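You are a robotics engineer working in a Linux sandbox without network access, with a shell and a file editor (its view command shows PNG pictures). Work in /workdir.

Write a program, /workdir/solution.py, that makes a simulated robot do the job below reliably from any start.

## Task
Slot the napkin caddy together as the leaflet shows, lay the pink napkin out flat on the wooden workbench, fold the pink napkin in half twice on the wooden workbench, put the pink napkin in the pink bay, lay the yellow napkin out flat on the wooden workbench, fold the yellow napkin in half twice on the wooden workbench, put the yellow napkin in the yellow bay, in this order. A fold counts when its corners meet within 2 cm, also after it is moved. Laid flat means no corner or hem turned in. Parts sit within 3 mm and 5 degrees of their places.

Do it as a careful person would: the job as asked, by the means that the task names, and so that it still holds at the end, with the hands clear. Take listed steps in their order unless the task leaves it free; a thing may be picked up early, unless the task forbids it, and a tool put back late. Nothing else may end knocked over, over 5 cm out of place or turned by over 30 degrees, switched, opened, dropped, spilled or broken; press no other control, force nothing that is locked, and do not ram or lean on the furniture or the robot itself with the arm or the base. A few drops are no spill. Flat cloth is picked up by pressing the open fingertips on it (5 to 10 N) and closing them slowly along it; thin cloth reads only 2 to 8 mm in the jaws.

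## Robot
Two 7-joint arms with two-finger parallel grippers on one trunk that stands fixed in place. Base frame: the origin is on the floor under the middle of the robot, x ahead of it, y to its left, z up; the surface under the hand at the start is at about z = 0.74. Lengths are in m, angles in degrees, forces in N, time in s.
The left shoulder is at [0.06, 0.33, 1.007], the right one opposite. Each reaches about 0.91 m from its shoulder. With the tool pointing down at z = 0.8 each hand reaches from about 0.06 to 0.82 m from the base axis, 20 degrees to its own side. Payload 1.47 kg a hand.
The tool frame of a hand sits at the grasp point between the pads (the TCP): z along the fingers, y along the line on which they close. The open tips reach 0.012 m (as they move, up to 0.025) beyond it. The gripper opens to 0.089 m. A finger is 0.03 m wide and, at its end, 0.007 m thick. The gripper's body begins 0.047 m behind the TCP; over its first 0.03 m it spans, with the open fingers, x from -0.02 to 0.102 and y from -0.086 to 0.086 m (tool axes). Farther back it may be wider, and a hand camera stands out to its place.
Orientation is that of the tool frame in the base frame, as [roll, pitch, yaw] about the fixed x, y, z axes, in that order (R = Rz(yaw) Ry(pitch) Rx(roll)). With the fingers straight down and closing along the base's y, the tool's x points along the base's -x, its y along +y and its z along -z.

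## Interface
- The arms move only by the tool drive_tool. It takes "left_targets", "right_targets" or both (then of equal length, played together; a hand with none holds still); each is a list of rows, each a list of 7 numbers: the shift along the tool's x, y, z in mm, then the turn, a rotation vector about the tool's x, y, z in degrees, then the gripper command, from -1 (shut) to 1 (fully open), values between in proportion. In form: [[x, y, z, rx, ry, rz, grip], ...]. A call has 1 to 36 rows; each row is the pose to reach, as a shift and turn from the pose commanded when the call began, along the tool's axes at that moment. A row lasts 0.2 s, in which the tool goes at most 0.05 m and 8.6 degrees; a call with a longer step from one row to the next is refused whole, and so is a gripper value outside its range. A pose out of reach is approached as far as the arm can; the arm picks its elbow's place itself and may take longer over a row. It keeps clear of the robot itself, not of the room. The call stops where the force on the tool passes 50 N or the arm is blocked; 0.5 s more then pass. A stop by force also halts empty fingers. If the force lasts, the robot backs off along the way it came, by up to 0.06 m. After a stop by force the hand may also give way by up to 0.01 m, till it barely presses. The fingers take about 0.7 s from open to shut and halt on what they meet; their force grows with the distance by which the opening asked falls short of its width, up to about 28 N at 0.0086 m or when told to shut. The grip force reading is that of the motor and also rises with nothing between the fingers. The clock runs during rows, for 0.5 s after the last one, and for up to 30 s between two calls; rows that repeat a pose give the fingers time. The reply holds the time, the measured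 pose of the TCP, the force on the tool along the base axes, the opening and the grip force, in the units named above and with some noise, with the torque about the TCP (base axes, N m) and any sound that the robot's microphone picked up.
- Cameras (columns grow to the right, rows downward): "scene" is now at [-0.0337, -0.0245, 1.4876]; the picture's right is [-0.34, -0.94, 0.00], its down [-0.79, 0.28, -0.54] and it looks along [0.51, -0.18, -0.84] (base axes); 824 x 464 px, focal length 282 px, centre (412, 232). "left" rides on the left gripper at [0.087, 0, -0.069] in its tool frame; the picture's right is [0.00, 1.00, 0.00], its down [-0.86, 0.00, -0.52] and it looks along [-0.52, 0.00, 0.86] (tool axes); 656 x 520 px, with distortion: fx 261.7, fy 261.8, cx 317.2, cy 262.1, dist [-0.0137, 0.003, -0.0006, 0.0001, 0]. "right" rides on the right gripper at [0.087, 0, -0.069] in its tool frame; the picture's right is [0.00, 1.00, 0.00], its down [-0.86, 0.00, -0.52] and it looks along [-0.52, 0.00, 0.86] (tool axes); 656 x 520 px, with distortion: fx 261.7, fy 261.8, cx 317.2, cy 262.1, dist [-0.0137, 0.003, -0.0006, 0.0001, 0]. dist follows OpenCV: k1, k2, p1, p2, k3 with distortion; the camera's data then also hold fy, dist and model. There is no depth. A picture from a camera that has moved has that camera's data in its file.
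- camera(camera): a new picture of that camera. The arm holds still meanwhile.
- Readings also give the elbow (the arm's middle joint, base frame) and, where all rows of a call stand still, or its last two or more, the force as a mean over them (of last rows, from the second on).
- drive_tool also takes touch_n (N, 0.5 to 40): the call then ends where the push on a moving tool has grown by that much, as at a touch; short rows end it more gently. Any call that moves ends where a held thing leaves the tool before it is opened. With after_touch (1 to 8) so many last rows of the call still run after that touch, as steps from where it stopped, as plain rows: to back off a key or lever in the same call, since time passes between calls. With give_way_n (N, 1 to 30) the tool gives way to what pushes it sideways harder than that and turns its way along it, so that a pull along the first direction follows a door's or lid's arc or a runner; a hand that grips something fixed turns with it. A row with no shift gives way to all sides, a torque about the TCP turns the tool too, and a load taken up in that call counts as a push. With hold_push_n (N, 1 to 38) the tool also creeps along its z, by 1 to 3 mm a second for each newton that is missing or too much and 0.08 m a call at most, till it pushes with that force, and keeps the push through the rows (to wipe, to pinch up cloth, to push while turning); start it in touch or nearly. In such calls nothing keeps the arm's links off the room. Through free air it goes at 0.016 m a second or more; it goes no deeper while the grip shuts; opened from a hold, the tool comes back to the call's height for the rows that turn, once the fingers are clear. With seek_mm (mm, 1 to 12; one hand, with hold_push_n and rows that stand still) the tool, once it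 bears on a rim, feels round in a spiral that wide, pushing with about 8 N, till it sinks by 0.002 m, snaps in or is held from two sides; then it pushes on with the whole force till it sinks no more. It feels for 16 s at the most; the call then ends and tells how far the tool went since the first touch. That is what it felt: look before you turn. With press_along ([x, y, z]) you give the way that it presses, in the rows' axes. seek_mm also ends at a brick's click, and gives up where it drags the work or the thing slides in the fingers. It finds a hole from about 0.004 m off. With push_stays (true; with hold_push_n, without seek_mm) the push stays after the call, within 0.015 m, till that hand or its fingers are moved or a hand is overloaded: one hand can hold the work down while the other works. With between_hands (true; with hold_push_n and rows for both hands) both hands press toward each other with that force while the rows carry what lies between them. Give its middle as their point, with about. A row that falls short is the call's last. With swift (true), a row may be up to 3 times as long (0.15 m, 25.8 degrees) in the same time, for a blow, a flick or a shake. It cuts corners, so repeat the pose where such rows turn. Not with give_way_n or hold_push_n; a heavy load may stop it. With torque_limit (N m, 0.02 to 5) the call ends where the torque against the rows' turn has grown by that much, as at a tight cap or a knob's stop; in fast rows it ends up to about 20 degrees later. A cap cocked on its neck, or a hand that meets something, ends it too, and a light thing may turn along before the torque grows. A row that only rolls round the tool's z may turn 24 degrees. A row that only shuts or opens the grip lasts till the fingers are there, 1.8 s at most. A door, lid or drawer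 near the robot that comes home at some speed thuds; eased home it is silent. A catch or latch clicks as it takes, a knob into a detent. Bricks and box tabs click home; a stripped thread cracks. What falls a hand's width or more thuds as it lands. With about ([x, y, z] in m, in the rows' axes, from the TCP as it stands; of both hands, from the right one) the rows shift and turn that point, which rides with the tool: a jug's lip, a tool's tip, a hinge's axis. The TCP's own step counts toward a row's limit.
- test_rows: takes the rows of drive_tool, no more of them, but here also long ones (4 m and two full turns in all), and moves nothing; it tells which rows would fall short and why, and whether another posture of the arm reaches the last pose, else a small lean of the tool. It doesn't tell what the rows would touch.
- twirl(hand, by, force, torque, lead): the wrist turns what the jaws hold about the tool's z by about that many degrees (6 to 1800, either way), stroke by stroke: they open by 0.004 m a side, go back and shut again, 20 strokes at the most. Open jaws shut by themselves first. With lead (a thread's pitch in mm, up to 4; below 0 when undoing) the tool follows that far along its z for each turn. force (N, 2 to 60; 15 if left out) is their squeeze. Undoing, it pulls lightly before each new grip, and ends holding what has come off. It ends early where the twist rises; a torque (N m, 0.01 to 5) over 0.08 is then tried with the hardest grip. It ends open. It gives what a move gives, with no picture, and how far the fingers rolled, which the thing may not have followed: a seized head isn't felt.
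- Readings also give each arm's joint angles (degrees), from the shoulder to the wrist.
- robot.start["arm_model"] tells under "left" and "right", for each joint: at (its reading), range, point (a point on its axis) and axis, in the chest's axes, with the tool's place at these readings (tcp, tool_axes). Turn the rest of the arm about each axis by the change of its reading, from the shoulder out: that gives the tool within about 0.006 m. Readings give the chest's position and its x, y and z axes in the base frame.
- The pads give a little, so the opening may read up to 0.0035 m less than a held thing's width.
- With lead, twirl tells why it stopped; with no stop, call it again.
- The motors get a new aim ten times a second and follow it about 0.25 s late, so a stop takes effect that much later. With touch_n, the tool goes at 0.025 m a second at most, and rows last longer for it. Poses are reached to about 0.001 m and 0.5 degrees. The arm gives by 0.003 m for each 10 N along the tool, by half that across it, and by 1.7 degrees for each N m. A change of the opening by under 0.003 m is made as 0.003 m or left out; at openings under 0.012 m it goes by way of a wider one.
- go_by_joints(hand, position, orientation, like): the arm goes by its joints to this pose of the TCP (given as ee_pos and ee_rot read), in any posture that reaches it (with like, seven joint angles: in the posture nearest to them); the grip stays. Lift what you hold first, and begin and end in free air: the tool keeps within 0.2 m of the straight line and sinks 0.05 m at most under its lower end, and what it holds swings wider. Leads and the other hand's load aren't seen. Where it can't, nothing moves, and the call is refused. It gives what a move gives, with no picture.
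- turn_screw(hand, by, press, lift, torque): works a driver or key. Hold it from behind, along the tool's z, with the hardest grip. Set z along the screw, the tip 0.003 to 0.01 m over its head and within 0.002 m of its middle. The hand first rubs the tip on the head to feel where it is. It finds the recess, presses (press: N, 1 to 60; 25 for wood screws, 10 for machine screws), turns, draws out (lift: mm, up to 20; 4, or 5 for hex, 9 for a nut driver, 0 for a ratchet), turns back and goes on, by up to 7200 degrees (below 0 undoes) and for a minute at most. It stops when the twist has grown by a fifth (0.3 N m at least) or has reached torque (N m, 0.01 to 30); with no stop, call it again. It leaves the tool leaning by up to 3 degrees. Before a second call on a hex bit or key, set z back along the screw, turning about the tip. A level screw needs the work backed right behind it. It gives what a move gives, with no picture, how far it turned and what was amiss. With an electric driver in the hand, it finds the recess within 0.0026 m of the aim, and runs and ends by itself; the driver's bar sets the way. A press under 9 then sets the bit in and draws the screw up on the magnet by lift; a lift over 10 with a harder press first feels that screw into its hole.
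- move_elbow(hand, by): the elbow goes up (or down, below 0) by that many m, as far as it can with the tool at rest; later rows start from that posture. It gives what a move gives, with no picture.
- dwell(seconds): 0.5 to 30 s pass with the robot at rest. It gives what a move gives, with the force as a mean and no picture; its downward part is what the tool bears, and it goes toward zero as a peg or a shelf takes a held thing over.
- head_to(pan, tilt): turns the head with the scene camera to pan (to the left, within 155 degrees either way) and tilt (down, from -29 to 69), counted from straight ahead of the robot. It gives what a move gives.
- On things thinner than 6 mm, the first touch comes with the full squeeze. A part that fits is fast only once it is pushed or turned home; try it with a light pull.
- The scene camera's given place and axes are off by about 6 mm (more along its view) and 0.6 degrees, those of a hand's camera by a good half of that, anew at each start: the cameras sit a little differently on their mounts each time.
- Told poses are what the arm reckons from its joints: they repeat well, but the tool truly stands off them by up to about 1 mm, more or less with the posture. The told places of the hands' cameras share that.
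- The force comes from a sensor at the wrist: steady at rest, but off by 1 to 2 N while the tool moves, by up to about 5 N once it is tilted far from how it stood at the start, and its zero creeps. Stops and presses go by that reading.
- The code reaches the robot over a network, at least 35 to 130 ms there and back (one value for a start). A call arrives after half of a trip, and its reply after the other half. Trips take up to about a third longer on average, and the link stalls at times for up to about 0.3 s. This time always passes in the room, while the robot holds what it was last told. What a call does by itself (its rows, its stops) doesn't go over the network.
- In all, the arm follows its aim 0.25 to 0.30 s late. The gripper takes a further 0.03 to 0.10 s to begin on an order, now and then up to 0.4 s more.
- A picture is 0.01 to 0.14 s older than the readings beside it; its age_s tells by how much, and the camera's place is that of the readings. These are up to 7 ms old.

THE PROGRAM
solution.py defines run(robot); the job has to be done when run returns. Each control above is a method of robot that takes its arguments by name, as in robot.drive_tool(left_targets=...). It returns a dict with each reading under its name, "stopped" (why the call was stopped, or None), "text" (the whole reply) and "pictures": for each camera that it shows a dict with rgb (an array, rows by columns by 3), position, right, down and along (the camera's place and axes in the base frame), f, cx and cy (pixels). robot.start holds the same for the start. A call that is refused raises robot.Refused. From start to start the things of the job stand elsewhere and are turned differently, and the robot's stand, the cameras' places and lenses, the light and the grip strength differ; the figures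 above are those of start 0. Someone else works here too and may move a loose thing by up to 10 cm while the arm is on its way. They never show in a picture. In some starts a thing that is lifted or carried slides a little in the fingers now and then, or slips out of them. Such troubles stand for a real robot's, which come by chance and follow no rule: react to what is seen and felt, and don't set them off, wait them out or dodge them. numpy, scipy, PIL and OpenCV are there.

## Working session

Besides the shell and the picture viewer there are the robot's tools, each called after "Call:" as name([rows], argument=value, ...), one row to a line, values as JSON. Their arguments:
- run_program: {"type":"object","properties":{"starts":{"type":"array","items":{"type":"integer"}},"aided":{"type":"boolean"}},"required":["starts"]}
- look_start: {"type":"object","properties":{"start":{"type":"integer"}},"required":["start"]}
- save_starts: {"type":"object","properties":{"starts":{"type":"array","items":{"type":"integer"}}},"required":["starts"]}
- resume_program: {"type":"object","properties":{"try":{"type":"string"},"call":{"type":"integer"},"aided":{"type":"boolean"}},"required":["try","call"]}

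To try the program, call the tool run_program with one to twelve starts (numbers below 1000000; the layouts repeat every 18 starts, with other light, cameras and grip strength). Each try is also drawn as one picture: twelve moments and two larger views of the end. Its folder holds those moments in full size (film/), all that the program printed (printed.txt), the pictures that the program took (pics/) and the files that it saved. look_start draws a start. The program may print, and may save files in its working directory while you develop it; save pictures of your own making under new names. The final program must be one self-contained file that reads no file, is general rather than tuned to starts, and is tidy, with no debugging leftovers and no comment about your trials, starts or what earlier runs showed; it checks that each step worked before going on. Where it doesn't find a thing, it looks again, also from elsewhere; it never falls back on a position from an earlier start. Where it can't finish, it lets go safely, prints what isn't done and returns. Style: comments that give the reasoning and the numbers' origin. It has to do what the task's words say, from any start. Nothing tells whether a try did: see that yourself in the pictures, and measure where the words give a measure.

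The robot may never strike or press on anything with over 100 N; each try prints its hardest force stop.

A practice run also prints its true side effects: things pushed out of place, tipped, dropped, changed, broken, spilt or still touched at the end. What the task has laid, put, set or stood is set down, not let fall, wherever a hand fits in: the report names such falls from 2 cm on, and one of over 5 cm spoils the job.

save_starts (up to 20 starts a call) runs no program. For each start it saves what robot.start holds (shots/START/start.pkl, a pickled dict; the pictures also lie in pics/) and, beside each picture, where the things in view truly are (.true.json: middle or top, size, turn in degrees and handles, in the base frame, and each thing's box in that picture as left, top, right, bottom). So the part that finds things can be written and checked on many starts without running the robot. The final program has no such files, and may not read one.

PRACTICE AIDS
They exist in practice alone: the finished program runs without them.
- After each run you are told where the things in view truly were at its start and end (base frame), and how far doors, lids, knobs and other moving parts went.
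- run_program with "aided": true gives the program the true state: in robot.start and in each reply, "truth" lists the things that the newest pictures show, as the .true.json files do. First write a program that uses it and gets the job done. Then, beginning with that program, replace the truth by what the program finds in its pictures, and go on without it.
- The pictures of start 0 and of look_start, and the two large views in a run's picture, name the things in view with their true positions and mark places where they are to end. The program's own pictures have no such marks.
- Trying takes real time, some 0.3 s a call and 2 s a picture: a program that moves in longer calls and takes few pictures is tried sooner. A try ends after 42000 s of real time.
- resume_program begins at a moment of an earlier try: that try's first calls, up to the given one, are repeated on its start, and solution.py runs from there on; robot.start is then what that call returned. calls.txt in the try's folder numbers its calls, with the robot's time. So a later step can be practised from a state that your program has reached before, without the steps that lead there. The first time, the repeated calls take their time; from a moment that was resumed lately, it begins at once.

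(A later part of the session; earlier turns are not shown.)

```bash
cd /workdir; ls; wc -l dev/p*.py dev/dbg.py; cat dev/bf.sh; cat dev/p1_core.py
```

```text
dev
dev_backup_050
dev_backup_051
dev_backup_052
dev_backup_054
dev_backup_056
dev_backup_057
dev_backup_058
dev_backup_062
dev_backup_063
pics
runs
shots
solution.py
start0
   180 dev/p1_core.py
   129 dev/p2_camera.py
    93 dev/p3_hands.py
   180 dev/p4_shapes.py
    53 dev/p4b_stray.py
   494 dev/p5_assembly.py
   188 dev/p6_outline.py
   286 dev/p7_cloth.py
   494 dev/p7_flatten.py
   285 dev/p8_fold.py
    38 dev/p9_run.py
    60 dev/dbg.py
  2480 total
#!/bin/sh
# bf.sh exp.py : dev build of everything
cd /workdir; dev/build.sh p1_core.py p2_camera.py p3_hands.py p4_shapes.py p4b_stray.py p5_assembly.py p6_outline.py p7_flatten.py p8_fold.py p9_run.py dbg.py "$@"
import itertools

import cv2
import numpy as np
from scipy import ndimage
from scipy.optimize import least_squares
from scipy.spatial import cKDTree
from scipy.spatial.transform import Rotation

HANDS = ("left", "right")
SHOULDER = {"left": np.array([0.06, 0.33]), "right": np.array([0.06, -0.33])}
FULL_GAP = 0.089                            # the gripper's widest opening
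TIP_REACH = 0.025                           # beyond the TCP, at all openings up to 0.04
CAMERA_IN_TOOL = np.array([0.087, 0.0, -0.069])
FINGERS_DOWN = np.diag([-1.0, 1.0, -1.0])   # tool axes at yaw 0: the camera is on the robot's side
KEEP = np.nan                               # in a pose: leave this number as it is


class Failed(Exception):
    """A step that could not be done; the message says which."""


def unit(v):
    return np.asarray(v, float) / max(np.linalg.norm(v), 1e-12)


def heading(v):
    return np.degrees(np.arctan2(v[1], v[0]))


def direction(degrees):
    return np.array([np.cos(np.radians(degrees)), np.sin(np.radians(degrees))])


def wrap(degrees, period=360.0):
    return (degrees + period / 2) % period - period / 2


def turn_z(degrees):
    return Rotation.from_euler("z", degrees, degrees=True).as_matrix()


def pose(xy=(KEEP, KEEP), z=KEEP, yaw=KEEP, pitch=KEEP, roll=KEEP, gap=KEEP):
    """A hand's pose as 7 numbers. Yaw is not wrapped, so that it also tells the wrist's winding;
    pitch leans the fingers to the camera's side, roll along the closing line; gap 0 is shut."""
    return np.array([xy[0], xy[1], z, yaw, pitch, roll, gap], float)


def tool_axes(q):
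    return Rotation.from_euler("ZYX", [q[3], q[4], -q[5]], degrees=True).as_matrix() @ FINGERS_DOWN


def tip_reach(gap):
    """How far the fingertips stand out beyond the TCP, measured by touching the bench."""
    return np.interp(gap, (0, 0.02, 0.04, 0.06, FULL_GAP), (0.0247, 0.0257, 0.0242, 0.0214, 0.0122))


def wrist_middle(hand, xy):
    """The yaw at which the last joint is in the middle of its range: camera away from the shoulder."""
    return heading(np.asarray(xy[:2]) - SHOULDER[hand]) + (180.0 if hand == "left" else -180.0)


class Arms:
    """Moves the hands through poses in the base frame and keeps the newest readings."""

    def __init__(self, robot):
        self.robot = robot
        self.reading = robot.start if "left_ee_pos" in robot.start else robot.dwell(seconds=0.5)
        self.gap = {h: self.opening(h) * (self.opening(h) > 0.012) for h in HANDS}
        self.aim = {h: self.at(h) for h in HANDS}

    def opening(self, hand):
        return self.reading[hand + "_opening"]

    def force(self, hand):
        return np.array(self.reading.get(hand + "_mean force", self.reading[hand + "_contact_force"]))

    def push(self, hands, newtons):
        """What hands that are in free air now will read when they press down so hard: the zero creeps by up to 3 N."""
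        return newtons + float(np.clip(np.mean([self.force(h)[2] for h in hands]), 1 - newtons, 4))

    def torque(self, hand):
        return np.array(self.reading[hand + "_ft_torque"])

    def axes(self, hand):
        return Rotation.from_euler("xyz", self.reading[hand + "_ee_rot"], degrees=True).as_matrix()

    def at(self, hand):
        """The measured pose, with the yaw unwrapped by the last joint's angle."""
        place = np.array(self.reading[hand + "_ee_pos"])
        yaw, pitch, roll = Rotation.from_matrix(self.axes(hand) @ FINGERS_DOWN).as_euler("ZYX", degrees=True)
        wrist = self.reading[hand + "_joint angles"][6]
        near = wrist_middle(hand, place) + (wrist if hand == "left" else -wrist)
        return pose(place, place[2], near + wrap(yaw - near), pitch, -roll, self.gap[hand])

    def arrived(self, hand, planned=None):
        """Keeps track of the commanded pose, from which rows count. The tool lands up to 0.5 mm and
        0.25 degrees beside it, anew each time, so the readings only correct it by a third."""
        self.aim[hand] = self.at(hand)
        if planned is not None:
            off = self.aim[hand] - planned
            if np.abs(off[:3]).max() < 0.0015 and np.abs(off[3:6]).max() < 0.7:
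                self.aim[hand] = planned + off / 3

    def rows(self, hand, poses):
        origin, axes = self.aim[hand][:3], tool_axes(self.aim[hand])
        return [[*(axes.T @ (q[:3] - origin) * 1000),
                 *Rotation.from_matrix(axes.T @ tool_axes(q)).as_rotvec(degrees=True),
                 float(np.clip(2 * q[6] / FULL_GAP - 1, -1, 1))] for q in poses]

    def sample(self, paths, step, turn):
        """Cuts the hands' paths into rows that are played together. The gap changes at the
        start of a leg, since in-between openings under 12 mm make the fingers open again."""
        last = {h: self.aim[h] for h in paths}
        samples = {h: [] for h in paths}
        for leg in zip(*paths.values()):
            goal = {h: np.where(np.isnan(q), last[h], q) for h, q in zip(paths, leg)}
            change = [goal[h] - last[h] for h in paths]
            count = max(max(np.linalg.norm(d[:3]) / step, np.linalg.norm(d[3:6]) / turn) for d in change)
            count = max(1, int(np.ceil(count - 1e-6)))
            for h in paths:
                part = np.linspace(last[h], goal[h], count + 1)[1:]
                part[:, 6] = goal[h][6]
                samples[h].extend(part)
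            last = goal
        return samples

    def move(self, paths, step=0.04, turn=7.0, again=True, **options):
        """Plays {hand: [poses]}; step and turn are per row of 0.2 s. Returns why it stopped, or None."""
        rest = paths
        while all(rest.values()):
            # A call has 36 rows. The rest is cut anew, since a hand may have fallen short.
            samples = self.sample(rest, step, turn)
            part, rest = {h: samples[h][:36] for h in paths}, {h: samples[h][36:] for h in paths}
            self.reading = self.robot.drive_tool(**{h + "_targets": self.rows(h, part[h]) for h in paths}, **options)
            for h in paths:
                self.gap[h] = part[h][-1][6]
                self.arrived(h, None if self.reading["stopped"] else part[h][-1])
            if self.reading["stopped"]:
                return self.reading["stopped"]
        # After a press the commanded pose lies some mm inside the work, so the next move falls short once.
        ends = {h: [samples[h][-1]] for h in paths}
        if again and not options and any(np.linalg.norm(self.aim[h][:3] - ends[h][0][:3]) > 0.003 for h in paths):
            return self.move(ends, again=False)
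        return None

    def go(self, hand, *poses, **options):
        return self.move({hand: poses}, **options)

    def shift(self, hand, by, **options):
        goal = self.aim[hand].copy()
        goal[:3] += by
        return self.go(hand, goal, **options)

    def still(self, gaps, **options):
        """Rows that stand still and only set the gaps: {hand: [gap, ...]}."""
        rows = {h + "_targets": [[0] * 6 + [float(np.clip(2 * g / FULL_GAP - 1, -1, 1))] for g in gaps[h]] for h in gaps}
        self.reading = self.robot.drive_tool(**rows, **options)
        for h in gaps:
            self.gap[h] = self.aim[h][6] = gaps[h][-1]
            self.arrived(h, None if options else self.aim[h])
        return self.reading["stopped"]

    def swing(self, hand, goal):
        """To a pose by the joints, elbow straight up. Rows alone let the elbow wander, and near the
        shoulder that can leave the first joint at its end."""
        mirror = 1 if hand == "right" else -1
        like = [mirror * heading(goal[:2] - SHOULDER[hand]), 20, 0, 100, 0, 70, mirror * (wrist_middle(hand, goal) - goal[3])]
        turn = Rotation.from_matrix(tool_axes(goal)).as_euler("xyz", degrees=True)
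        try:
            self.reading = self.robot.go_by_joints(hand=hand, position=goal[:3].tolist(), orientation=turn.tolist(), like=like)
            self.arrived(hand, np.append(goal[:6], self.gap[hand]))
        except self.robot.Refused:
            self.go(hand, goal)

    def rest(self, seconds=0.5):
        self.reading = self.robot.dwell(seconds=seconds)

    def picture(self, camera):
        return self.robot.camera(camera=camera)["pictures"][camera]
```

```bash
cd /workdir; cat dev/p7_flatten.py
```

```text
CLOTH_Z = BENCH + 0.002
PRESSED_Z = BENCH + TIP_REACH + 0.001       # the TCP while the fingertips stand on the cloth
PINCH_GAP = 0.03            # narrower jaws slip off the hem instead of buckling it
LIP = 0.0127                # a pinch leaves the hem creased this far in
SOUND_LIP = 0.0045          # least height: a lip stands 12 mm high, and 10 once ironed
# What shut jaws read: empty under 0.3 mm, on one layer of cloth 1.4 to 1.8 by the grip's strength,
# on two layers 0.35 to 0.9 more, on four 3.1 to 3.6.
HOLDS = 0.0007
TWO_LAYERS, FOUR_LAYERS = (HOLDS, 0.0032), (0.0026, 0.0039)
PATIENCE = 6000             # s on the robot's clock after which no napkin is laid out anew


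class Spoilt(Failed):
    """A step went wrong in a way that laying the napkin out anew can mend."""


def tip_pose(xy, z, yaw, pitch=0.0, roll=0.0, gap=0.0, reach=TIP_REACH):
    """The pose that brings the point between the fingertips, not the TCP, to a place."""
    q = pose(xy, z, yaw, pitch, roll, gap)
    q[:3] -= reach * tool_axes(q)[:, 2]
    return q


def lean_toward(way, yaw, degrees):
    """The roll that points the fingers a little along a level way that runs with the closing line."""
    return degrees * np.sign(direction(yaw - 90) @ way)


def off_caddy(worker, places, half=(0.19, 0.1)):
    return (np.abs((places - worker.caddy.xy) @ worker.caddy.axes[:2, :2]) > half).any(-1)


def workable(worker, hand, q):
    """In reach, with the fingers beside the caddy. The gripper's body, which spans 0.102 to the camera's
    side and begins 0.07 above the tips, clears the sides, but not the end boards' arches or the divider."""
    turn = turn_z(q[3])[:2, :2].T
    fingers = q[:2] + box(0, 0, 0.02, 0.03) @ turn
    body = q[:2] + np.mgrid[-0.115:0.04:0.015, -0.06:0.07:0.015].reshape(2, -1).T @ turn
    clear = off_caddy(worker, fingers).all() and all(off_caddy(worker, body, half).all() for half in ((0.18, 0.065), (0.015, 0.1)))
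    camera = q[:2] - CAMERA_IN_TOOL[0] * direction(q[3])
    crossed = np.linalg.norm([q[:2], camera] - SHOULDER[other(hand)], axis=1).min() < 0.175      # the robot would keep it off
    return reachable(hand, q, -0.01) and not crossed and (q[2] > 0.87 or clear)


class Space:
    """A stretch of bare bench: the x of the bench's near edge and of the stretch's far end,
    the y of its middle and of the bench's left edge, and the places that trays take up."""

    def __init__(self, near, end, y, left, trays):
        self.near, self.end, self.y, self.left, self.trays = near, end, y, left, trays
        self.other_napkin = np.inf          # the x at which it begins
        # A hem that is let go ends up to 0.035 beyond the jaws.
        self.release = min(near + NAPKIN - 0.015, end - 0.04)
        self.middle = np.array([self.release + 0.035 - NAPKIN / 2, y])

    def on_bench(self, place, margin):
        """True if a fingertip can stand there: so far from the edges, and with its corners clear of a tray's rim."""
        return place[0] > self.near + margin and place[1] < self.left - margin and self.trays.query(place)[0] > 0.019


def abreast(middle, z, width, yaws, turn=0.0):
    """Both hands side by side, the left one on the left; turned as a pair by an angle."""
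    return {h: pose(middle + side * width / 2 * direction(90 + turn), z, yaws[h] + turn, 0, 0, 0) for h, side in zip(HANDS, (1, -1))}


CAMERAS_OUTWARD = {"left": 270.0, "right": -270.0}


def survey(worker):
    """Finds the bench's edges and the deepest stretch in front of the trays that both hands can work on."""
    for shift in (0, 0.1, -0.1):
        find_caddy(worker)
        xy = np.array([0.4, worker.caddy.xy[1] + 0.36])
        top = TopView(worker.look("left", xy + [0, shift], 0.5, 180), xy + [0, shift], np.array([0.3, 0.48]), BENCH, 0.002)
        near, left = bench_edge(top, np.array([-1, 0])), bench_edge(top, np.array([0, 1]))
        log('EDGES', near, left)
        if near is None or left is None:
            continue
        near, left = near[0][0], left[0][1]
        xs, ys = top.grid[..., 0], top.grid[..., 1]
        floors = ndimage.binary_opening(colour_masks(top.rgb, top.wood)["grey"] & top.seen, iterations=3)
        floors &= (xs > near + 0.02) & (ys < left - 0.02)
        trays = ndimage.maximum_filter(floors, 15)          # with their rims and what those hide
        blocked = trays | ~off_caddy(worker, top.grid)
        options = []
        for y in np.arange(xy[1] - 0.04, left - NAPKIN / 2 - 0.02, 0.01):
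            space = Space(near, xs[blocked & (np.abs(ys - y) < NAPKIN / 2 + 0.015)].min(initial=near + 0.35), y, left, cKDTree(top.grid[trays]))
            stages = [abreast(np.array([x, y]), z, 0.22, CAMERAS_OUTWARD)
                      for x, z in ((near - 0.03, 0.93), (near + 0.035, PRESSED_Z), (near + NAPKIN, PRESSED_Z))]
            if space.end > near + NAPKIN - 0.005 and all(workable(worker, h, stage[h]) for stage in stages for h in HANDS):
                options.append((min(space.end, near + 0.3) - 0.05 * abs(y - xy[1]), len(options), space))
        if options:
            log('SPACE', vars(max(options)[2]))
            return max(options)[2]
    raise Failed("no room was found on the bench to spread a napkin")


def napkin_in(worker, view, colour, space, centre, half, cell=0.001, least=0.005):
    def allowed(top):           # the bays have the napkins' colours, and so has the leaflet, which stands 0.56 back
        return off_caddy(worker, top.grid) & (top.grid[..., 0] < space.near + 0.55)
    return napkin_outline(view, colour, centre, half, CLOTH_Z, allowed, cell, least)


def napkin_places(worker, colour, space):
    """Where a napkin may be: where it was left, else as the head sees it, else as the hands see it from high up."""
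    if colour in worker.last_seen:
        yield worker.last_seen[colour]
    worker.park(*HANDS)
    lookouts = (("left", (0.4, space.left - 0.2)), ("left", (0.65, space.left - 0.2)), ("right", (0.45, -0.25)))
    for view in itertools.chain([worker.view("scene")], (worker.look(h, xy, 0.5, wound(h, xy, 180)) for h, xy in lookouts)):
        outline = napkin_in(worker, view, colour, space, BENCH_MIDDLE, BENCH_HALF + [0.05, 0.1], 0.003)
        if outline is not None:
            yield outline.middle


def see_napkin(worker, colour, space, height=0.4):
    """A napkin's whole outline, from straight above."""
    for xy in napkin_places(worker, colour, space):
        for extra in (0, 0.04, 0.1):
            hand = "left" if xy[1] > -0.25 else "right"
            outline = napkin_in(worker, worker.look(hand, xy, height + extra, wound(hand, xy, 180)), colour, space, xy, 0.3)
            if outline is None:
                break
            xy = worker.last_seen[colour] = outline.middle
            if outline.whole:
                state(colour, 'seen area %.3f' % (outline.area / NAPKIN ** 2))
                return outline
    raise Failed("the " + colour + " napkin was not found on the bench")


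def slide(worker, hand, start, to, by=0.0):
    """Presses on the cloth and takes it along, also turning: it slips on the bench long before it does under the tips."""
    worker.park(other(hand))
    worker.travel({hand: pose(start, 0.81, *start[3:])})
    push = worker.push([hand], 5)
    worker.go(hand, pose(z=BENCH + 0.0035 + tip_reach(start[6])), step=0.02)
    worker.go(hand, *[pose()] * 6, pose(to, yaw=start[3] + by), hold_push_n=push, step=0.03, turn=6)
    worker.go(hand, pose(z=0.86))


def drag(worker, space, outline, way, by):
    """Slides a crumpled napkin by a shift, with the shut fingertips on its farthest part along a way."""
    inner = outline.top.grid[ndimage.binary_erosion(outline.mask, iterations=14)]
    for place in inner[np.argsort(-inner @ way)][::200]:
        goal = np.clip(place + by, [space.near + 0.03, -np.inf], [np.inf, space.left - 0.03])
        for hand in sorted(HANDS, key=lambda h: np.linalg.norm(SHOULDER[h] - place)):
            start = pose(place, PRESSED_Z, wound(hand, place, 180, 180), 0, 0, 0)
            if space.on_bench(place, 0.02) and workable(worker, hand, start) and workable(worker, hand, pose(goal, *start[2:])):
                log('DRAG', hand, place, by)
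                slide(worker, hand, start, goal)
                return outline.middle + goal - place
    raise Failed("no hand reaches a napkin")


def clear_space(worker, colour, later, space):
    """Slides the napkin whose turn is still to come behind the stretch where the other will be spread.
    If the two are crumpled up against each other, that other one is drawn away first."""
    for attempt in range(6):
        behind = see_napkin(worker, later, space)
        outline = napkin_in(worker, behind.top.view, colour, space, behind.middle, 0.3, least=0.001)
        lacking = space.release + 0.04 - behind.points[:, 0].min()
        if lacking < 0 and not behind.touches(outline):
            return
        if behind.touches(outline) and attempt % 3 < 2:
            outline = see_napkin(worker, colour, space)
            if outline.area < 0.6 * NAPKIN ** 2:
                way = unit(unit(outline.middle - behind.middle) + 3 * (space.middle - outline.middle))
                worker.last_seen[colour] = drag(worker, space, outline, way, 0.07 * way)
                continue
        worker.last_seen[later] = drag(worker, space, behind, np.array([-1, 0]), np.array([max(lacking, 0) + 0.035, 0]))


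def see_alone(worker, colour, later, space):
    """A napkin's outline, with the other one out of its way."""
    for cleared in (False, True):
        outline = see_napkin(worker, colour, space)
        behind = later and napkin_in(worker, outline.top.view, later, space, outline.middle, 0.3, least=0.001)
        space.other_napkin = behind.points[:, 0].min() if behind else np.inf
        if cleared or not (outline.touches(behind, 0.006) or space.other_napkin < space.release + 0.03):
            return outline
        clear_space(worker, colour, later, space)


def pinch(worker, spots, span=PINCH_GAP, floor=BENCH):
    """Each hand takes a loop of cloth at its {hand: (place on the edge, outward normal, yaw)}. The outer
    finger starts beside the cloth and sweeps in while the inner one stays, so that nothing is dragged.
    The hand leans so that the outer tip is the lower one; level, it may skim over the hem. The jaws
    close in small steps, since the push is not kept up while they move."""
    empty = sorted(spots, key=lambda h: h in worker.parked)
    for wide, lean, push in ((span, 2, 10), (span + 0.012, 0, 12)):
        starts = {}
        for h in empty:
            place, out, yaw = spots[h]
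            starts[h] = tip_pose(place - (wide / 2 - 0.002) * out, floor + 0.035, yaw, 0, lean_toward(-out, yaw, lean), wide)
        worker.travel(starts)
        push = worker.push(empty, push)
        worker.move({h: [pose(z=floor + 0.003 + tip_reach(wide))] for h in empty}, step=0.02)
        if any(worker.force(h)[2] > push for h in empty):       # cloth yields, so a finger stands on a rim
            log('NOTE rim')
            return False
        gaps = [wide, wide, *np.linspace(wide, 0.013, 6)[1:], 0, 0]
        worker.move({h: [pose(starts[h][:2] - (wide - g) / 2 * spots[h][1], gap=g) for g in gaps] for h in empty}, hold_push_n=push)
        worker.move({h: [pose(z=floor + 0.045, roll=0), pose()] for h in empty})
        log('PINCH', lean, [worker.opening(h) for h in spots])
        empty = [h for h in empty if worker.opening(h) < HOLDS]
        if not empty:
            return True
    return False


def holding(worker, hands, layers=(HOLDS, np.inf)):
    return all(layers[0] < worker.opening(h) < layers[1] for h in hands)


def let_go(worker, hands):
    worker.still({h: [0.045] for h in hands})
    worker.move({h: [pose(z=max(worker.aim[h][2], 0.88))] for h in hands})


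def corner_score(corner, leg=None):
    """1 for a right angle whose legs run as hems do, at 45 degrees to the dots; less for other bends."""
    sharp = np.clip((135 - corner["angle"]) / 35, 0, 1)
    hems = np.exp(-(np.array(corner["skew"]) / 16) ** 2)
    return sharp * (0.2 + 0.4 * (hems.mean() if leg is None else hems[leg]) + 0.4 * hems.prod() * (corner["angle"] > 65))


def lay_by_corner(worker, colour, space, outline, inset, chance):
    """Hangs the napkin by its likeliest corner, so that it falls open, and draws it out along the bench."""
    options = []
    for corner, hand, flip in itertools.product(outline.corners(), HANDS, (90, -90)):
        yaw = wound(hand, corner["tip"], heading(corner["out"]) + flip)
        turn = wrap(-90 - heading(corner["out"]))
        end = pose(space.middle + [0.01, -0.13], 0.785, yaw + turn, 0, 0, 0)
        begin = pose(end[:2] + [0, 0.4], 1.12, yaw + turn, 0, 0, 0)     # the diagonal is 0.36 long
        poses = pose(corner["tip"], PRESSED_Z, yaw, 0, 0, 0), begin, end
        if space.on_bench(corner["tip"], 0.008) and all(workable(worker, hand, q) for q in poses):
            score = corner_score(corner) + 4 * np.linalg.norm(corner["tip"] - outline.middle) - abs(turn) / 500
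            options.append((score + 2 * chance(), len(options), hand, corner, yaw, begin, end))
    if not options:
        way = space.middle - outline.middle
        worker.last_seen[colour] = drag(worker, space, outline, way, way + np.clip([chance(), chance()], -0.03, 0.03))
        return
    _, _, hand, corner, yaw, begin, end = max(options)
    log('ONE', inset, hand, corner['tip'], corner['angle'], corner['skew'], yaw, end[3] - yaw)
    worker.park(other(hand))
    if pinch(worker, {hand: (corner["tip"] - inset * corner["out"], corner["out"], yaw)}, 0.036):
        def on_way(share, z):
            return pose(begin[:2] + share * (end[:2] - begin[:2]), z)
        worker.go(hand, pose(outline.middle, 0.97), pose(z=1.12), begin, step=0.045)
        worker.go(hand, on_way(0.3, 1.06), on_way(0.55, 0.96), on_way(0.8, 0.85), end, step=0.04)
        worker.last_seen[colour] = space.middle
    let_go(worker, [hand])


def spot_beside(outline, index, way, inset):
    """The first place along the edge from a corner where the inner finger would stand on the cloth."""
    for along in range(16, 70, 3):
        place, normal = outline.hem(index + way * along, 11)
        place = place - inset * normal
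        finger = place - (PINCH_GAP + 0.001) * normal + np.linspace(-0.012, 0.012, 7)[:, None] * [-normal[1], normal[0]]
        if outline.top.sample(outline.mask, finger).mean() > 0.7:
            break
    return place, normal


def hands_apart(poses):
    """True if neither the grippers with their cameras nor a gripper and the other arm come too close."""
    share = np.linspace(0, 1, 12)[:, None]
    body = {h: q[:2] - 0.087 * share * direction(q[3]) for h, q in poses.items()}
    arm = {h: SHOULDER[h] + share * (q[:2] - SHOULDER[h]) for h, q in poses.items()}
    return all(cKDTree(body[h]).query(body[other(h)])[0].min() > 0.1 and cKDTree(arm[h]).query(poses[other(h)][:2])[0] > 0.125
               for h in HANDS)


def lane(space, width):
    """The y along which two hands lay a napkin. The left one has no room to spare toward its shoulder."""
    return space.y - max(width - 0.22, 0) / 2


class Pair:
    """A way for both hands to take two places of the outline and to bring them abreast."""

    def __init__(self, ends, flips):
        self.turn, self.width = wrap(heading(ends[0][0] - ends[1][0]) - 90), np.linalg.norm(ends[0][0] - ends[1][0])
        self.spots = {h: (*end, wound(h, end[0], heading(end[1]) + flip)) for h, end, flip in zip(HANDS, ends, flips)}
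        self.yaws = {h: spot[2] - self.turn - wrap(spot[2] - self.turn - 90, 180) for h, spot in self.spots.items()}
        self.turns_over = (ends[0][1] + ends[1][1]) @ direction(self.turn) < 0
        cameras_inward = (wrap(self.yaws["left"]) > 0) + (wrap(self.yaws["right"]) < 0)
        self.cost = abs(self.turn) / 300 + 0.1 * cameras_inward

    def possible(self, worker, space):
        y = lane(space, self.width)
        stages = [{h: pose(place, PRESSED_Z, yaw, 0, 0, 0) for h, (place, _, yaw) in self.spots.items()},
                  abreast(np.array([space.near - 0.03, y]), 0.93, self.width, self.yaws),
                  abreast(np.array([space.release, y]), 0.79, self.width, self.yaws)]
        return abs(self.turn) < 125 and all(hands_apart(s) and all(workable(worker, h, s[h]) for h in HANDS) for s in stages)


def likely_hems(outline):
    """Stretches of the outline as (first index, last index, score): 2.6 for a whole hem between two corners."""
    corners = outline.corners()
    for a, b in itertools.permutations(corners, 2):
        length = np.linalg.norm(a["tip"] - b["tip"])
        yield a["index"], b["index"], corner_score(a, 1) + corner_score(b, 0) + 0.6 * np.exp(-((length - 0.245) / 0.02) ** 2)
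    for corner in corners:          # the hem's other corner may be hidden
        yield corner["index"], corner["index"] + 225, corner_score(corner, 1)
        yield corner["index"] - 225, corner["index"], corner_score(corner, 0)


def best_pair(worker, outline, space, inset, stale, worn, chance):
    """The stretch of outline that is most like a hem: its score and the Pair that takes it. A pinch leaves a
    ridge, and turning the napkin over makes that a lip by which the hem can be folded; so a whole hem is
    rather laid that way. So is a doubled napkin, that its open side may get its turn. If the last lay is
    stale, the same edge is not laid the same way again. If the near hem is worn, it would give no lip."""
    options = []
    for first, last, score in likely_hems(outline):
        length = np.linalg.norm(outline.run(first, first + 1) - outline.run(last, last + 1))
        way_round = 0.001 * ((last - first) % len(outline.points))
        ends = spot_beside(outline, first, 1, inset), spot_beside(outline, last, -1, inset)
        if not 0.15 < length < 0.32 or way_round > 1.3 * length or not all(space.on_bench(p + 0.006 * n, 0.003) for p, n in ends):
            continue
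        score -= way_round / length - 1
        luck = chance()
        for order, flips in itertools.product((ends, ends[::-1]), itertools.product((90, -90), repeat=2)):
            pair = Pair(order, flips)
            in_line = abs(pair.turn) < 45
            if not (stale and in_line and not pair.turns_over) and pair.possible(worker, space):
                liking = pair.turns_over * (0.9 if score > 2.1 else 0.6 if inset else -0.5)
                # A hem that is nearly in place is taken as it lies: turned, it would bring old creases to the sides.
                cost = pair.cost + (1.5 * in_line if worn else (score > 2.1) * abs(pair.turn) / 200)
                options.append((score + liking - cost + luck, len(options), score, pair))
    return max(options)[2:] if options else (0, None)


def lay_by_pair(worker, colour, space, outline, pair):
    """Hangs the napkin between both hands in front of the bench and draws it in over the edge, which
    sweeps the lower hem out. Lowered onto the bench instead, that hem would roll under.
    Returns whether both hands kept their hold."""
    def follow(stages, **options):
        worker.move({h: [stage[h] for stage in stages] for h in HANDS}, **options)

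    log('TWO', 'FLIP' if pair.turns_over else 'STRAIGHT', pair.spots, pair.yaws, pair.turn)
    if pinch(worker, pair.spots):
        left, right = (worker.aim[h][:2] for h in HANDS)
        width, yaws, turn = np.linalg.norm(left - right) - 0.004, pair.yaws, pair.turn
        over = np.array([space.near + 0.1, lane(space, width)])
        follow([abreast(((left + right) / 2 + outline.middle) / 2, 0.88, width, yaws, turn)]
               + [abreast(outline.middle + t * (over - outline.middle), 1.05, width, yaws, turn * (1 - t))
                  for t in np.linspace(0, 1, int(abs(turn) / 15) + 2)], step=0.045)
        # Taut at 2 N, then 5 mm of slack.
        follow([abreast(over, 1.05, max(width, 0.26), yaws)], step=0.004, touch_n=2)
        width = worker.at("left")[1] - worker.at("right")[1] - 0.005
        log('WIDTH', width, [worker.opening(h) for h in HANDS])
        front = space.near - 0.03 if holding(worker, HANDS) else space.near + 0.03
        path = ((front, 1.05), (front, 1.05), (front, 0.93), (space.near + 0.03, 0.86), (space.near + 0.12, 0.80), (space.release, 0.79))
        follow([abreast(np.array([x, lane(space, width)]), z, width, yaws) for x, z in path], step=0.03)
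        worker.last_seen[colour] = space.middle
    held = holding(worker, HANDS)
    let_go(worker, HANDS)
    return held


def iron(worker, place, out):
    """Strokes the hem at a place outward: one fingertip holds the cloth 44 mm inside it, and the other,
    which bears less, pushes over what stands up."""
    inner = place - 0.044 * out
    # Reaching across gets the arms in each other's way, but close to its shoulder the left one folds up tight and may stick.
    tight = np.linalg.norm(place - SHOULDER["left"]) < 0.2 and place[1] < 0.22
    for hand in HANDS[::-1] if tight else HANDS if place[1] < 0.27 else ["left"]:
        yaws = sorted((wound(hand, inner, heading(out) + side) for side in (90, -90)), key=lambda y: abs(y - worker.aim[hand][3]))
        for yaw in yaws:
            start = tip_pose(inner, 0.78, yaw, 0, lean_toward(out, yaw, 1.5))
            stroke = [pose(start[:2] + gap / 2 * out, BENCH + 0.003 + tip_reach(gap), *start[3:6], gap)
                      for gap in (0, 0, 0, *np.linspace(0.013, 0.06, 6))]
            if workable(worker, hand, stroke[0]) and workable(worker, hand, stroke[-1]):
                worker.park(other(hand))
                worker.travel({hand: start})
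                push = worker.push([hand], 4)
                worker.go(hand, stroke[0], step=0.02)
                worker.go(hand, *stroke[1:], hold_push_n=push)
                worker.go(hand, pose(z=TRAVEL_Z))
                log('IRON', hand, place, out)
                return
    log('NOIRON', place, out)


def strokes(square, again):
    """Where to iron, as (place on the cloth, way outward). At first both ways at each corner, where the jaws
    have left creases; if that was not enough, wherever the napkin is still short."""
    axes = square.ahead, square.left
    if again:
        lines = [(axis, aside) for axis in (0, 1) for aside in (-0.11, -0.055, 0, 0.055, 0.11) if square.span(axis, aside) < NAPKIN - 0.006]
    else:
        lines = itertools.product((0, 1), (-0.11, 0.11))
    return [(square.middle + aside * axes[1 - axis], way * axes[axis]) for axis, aside in lines for way in (-1, 1)]


def square_up(worker, colour, space, square, by):
    """Slides an open napkin away from the robot by a length and turns it square. Returns its new outline."""
    start = pose(square.middle, 0, wound("left", square.middle, square.yaw, 180), 0, 0, FULL_GAP)
    slide(worker, "left", start, square.middle + [by, 0], -square.yaw)
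    log('NOTE squared', round(by, 3))
    return see_napkin(worker, colour, space)


def lies_open(outline):
    """True if no more than a hem or a corner is turned in."""
    return Rectangle(outline, 0).fits(NAPKIN, 0.03, 0.01, 0.03)


def lies_flat(outline):
    """A hem or corner that is turned in takes a whole lip's width, 12 mm, off the outline."""
    return Rectangle(outline, 0).fits(NAPKIN, 0.008, 0.006, 0.008)


def smooth_out(worker, colour, space, outline):
    """Irons a napkin that lies open, twice if need be. Returns its new outline."""
    for again in (False, True):
        square = Rectangle(outline, 0)
        # The fingers need 0.033 beyond the far hem's crease, and both hands work best square to the robot.
        crowded = square.middle[0] + square.size[0] / 2 - again * LIP + 0.033 - min(space.end, space.other_napkin)
        if crowded > 0.004 or abs(square.yaw) > 8:
            outline = square_up(worker, colour, space, square, -max(crowded, 0))
            square = Rectangle(outline, 0)
        for start, out in strokes(square, again):
            iron(worker, outline.leaves(start, out), out)
        outline = see_napkin(worker, colour, space)
        if lies_flat(outline) or not lies_open(outline):
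            break
    return outline


def lip_heights(worker, colour, space, outline):
    """How high the far and the near hem of an open napkin stand, each at its left and right corner.
    What is raised shifts against the bench as the camera moves along a side."""
    square = Rectangle(outline, 0)
    heights = np.zeros((2, 2))
    for column, side in enumerate((1, -1)):
        beside = side * square.left
        views = [worker.look("left", square.middle + NAPKIN / 2 * beside + side * along * square.ahead, 0.17, square.yaw + 90, 22)
                 for along in (-0.042, 0.042)]
        outlines = [napkin_in(worker, view, colour, space, square.middle, 0.18) for view in views]
        lenses = np.array([view.frame.origin for view in views])
        for row, end in enumerate((1, -1) if all(outlines) else ()):
            diagonal = end * square.ahead + beside
            reach = np.array([(o.points @ diagonal).max() for o in outlines])
            slope = (reach - lenses[:, :2] @ diagonal) / (lenses[:, 2] - CLOTH_Z)
            heights[row, column] = (reach[1] - reach[0]) / (slope[1] - slope[0])
    return heights


def lay_flat(worker, colour, later, space, doubled, dice):
    """Lays the napkin out again and again, each time by the best corners that show, till it is a full
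    square. Returns its Rectangle; the far hem is then left with a low lip that points outward."""
    laid, by_corner, stuck, area = None, False, int(doubled), 0
    for attempt in range(30):
        if worker.reading["time_s"] > PATIENCE:
            break
        outline = see_alone(worker, colour, later, space)
        # A corner that lacks its lip curls in the first fold two times in three, so that is the last resort.
        fussy = attempt < 12
        far, near = lip_heights(worker, colour, space, outline) if fussy and lies_open(outline) else np.zeros((2, 2))
        if laid and laid.turns_over and not stuck and lies_open(outline) and (far.min() > SOUND_LIP or not fussy):
            outline = smooth_out(worker, colour, space, outline)
            far, near = lip_heights(worker, colour, space, outline) if fussy and lies_open(outline) else np.zeros((2, 2))
            square = Rectangle(outline, 0)
            # A far corner that is tucked under hardly dents the outline, but shortens its hem by 7 mm or more.
            lost = NAPKIN - np.linalg.norm(square.tips[0] - square.tips[1])
            if lies_flat(outline) and (far.min() > SOUND_LIP and lost < 0.007 if fussy else lost < 0.011):
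                return square
        # Turning over swaps the hems, and the corners that stood with those that lay flat. That gives two lips
        # at once if both near corners lie flat, and in a second go if both far ones stand. Else a side is taken, once.
        worn = near.max() > SOUND_LIP > far.min() and not (laid and abs(laid.turn) > 60)
        # A finger has to stand between the near hem and the bench's edge.
        if outline.area > 0.9 * NAPKIN ** 2 and outline.points[:, 0].min() < space.near + 0.011:
            square = Rectangle(outline, 0)
            outline = square_up(worker, colour, space, square, space.near + 0.018 - square.middle[0] - square.points[:, 0].min())
        # A napkin that stays small is doubled along the edge taken. A pinch inside the edge gets the top layer alone.
        before, area = area, outline.area / NAPKIN ** 2
        gained = area > before + 0.05
        stuck = 0 if area > 0.7 or by_corner or (laid and gained) else stuck + bool(laid)
        inset = 0.015 * bool(stuck)

        def chance():               # grows, so that a grip that keeps failing is not chosen for ever
            return dice.normal(0, min(0.04 + 0.015 * attempt, 0.3))
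        score, pair = best_pair(worker, outline, space, inset, area > 0.9 or (laid and not gained), worn, chance)
        log('PAIR', score, stuck, 'worn' * bool(worn))
        by_corner = pair is None or stuck > 2 or score < (0.3 if by_corner else 2.0 if area < 0.42 else 0.9)
        if by_corner:
            lay_by_corner(worker, colour, space, outline, inset, chance)
        laid = pair if not by_corner and lay_by_pair(worker, colour, space, outline, pair) else None
    raise Failed("the " + colour + " napkin could not be laid flat")
```

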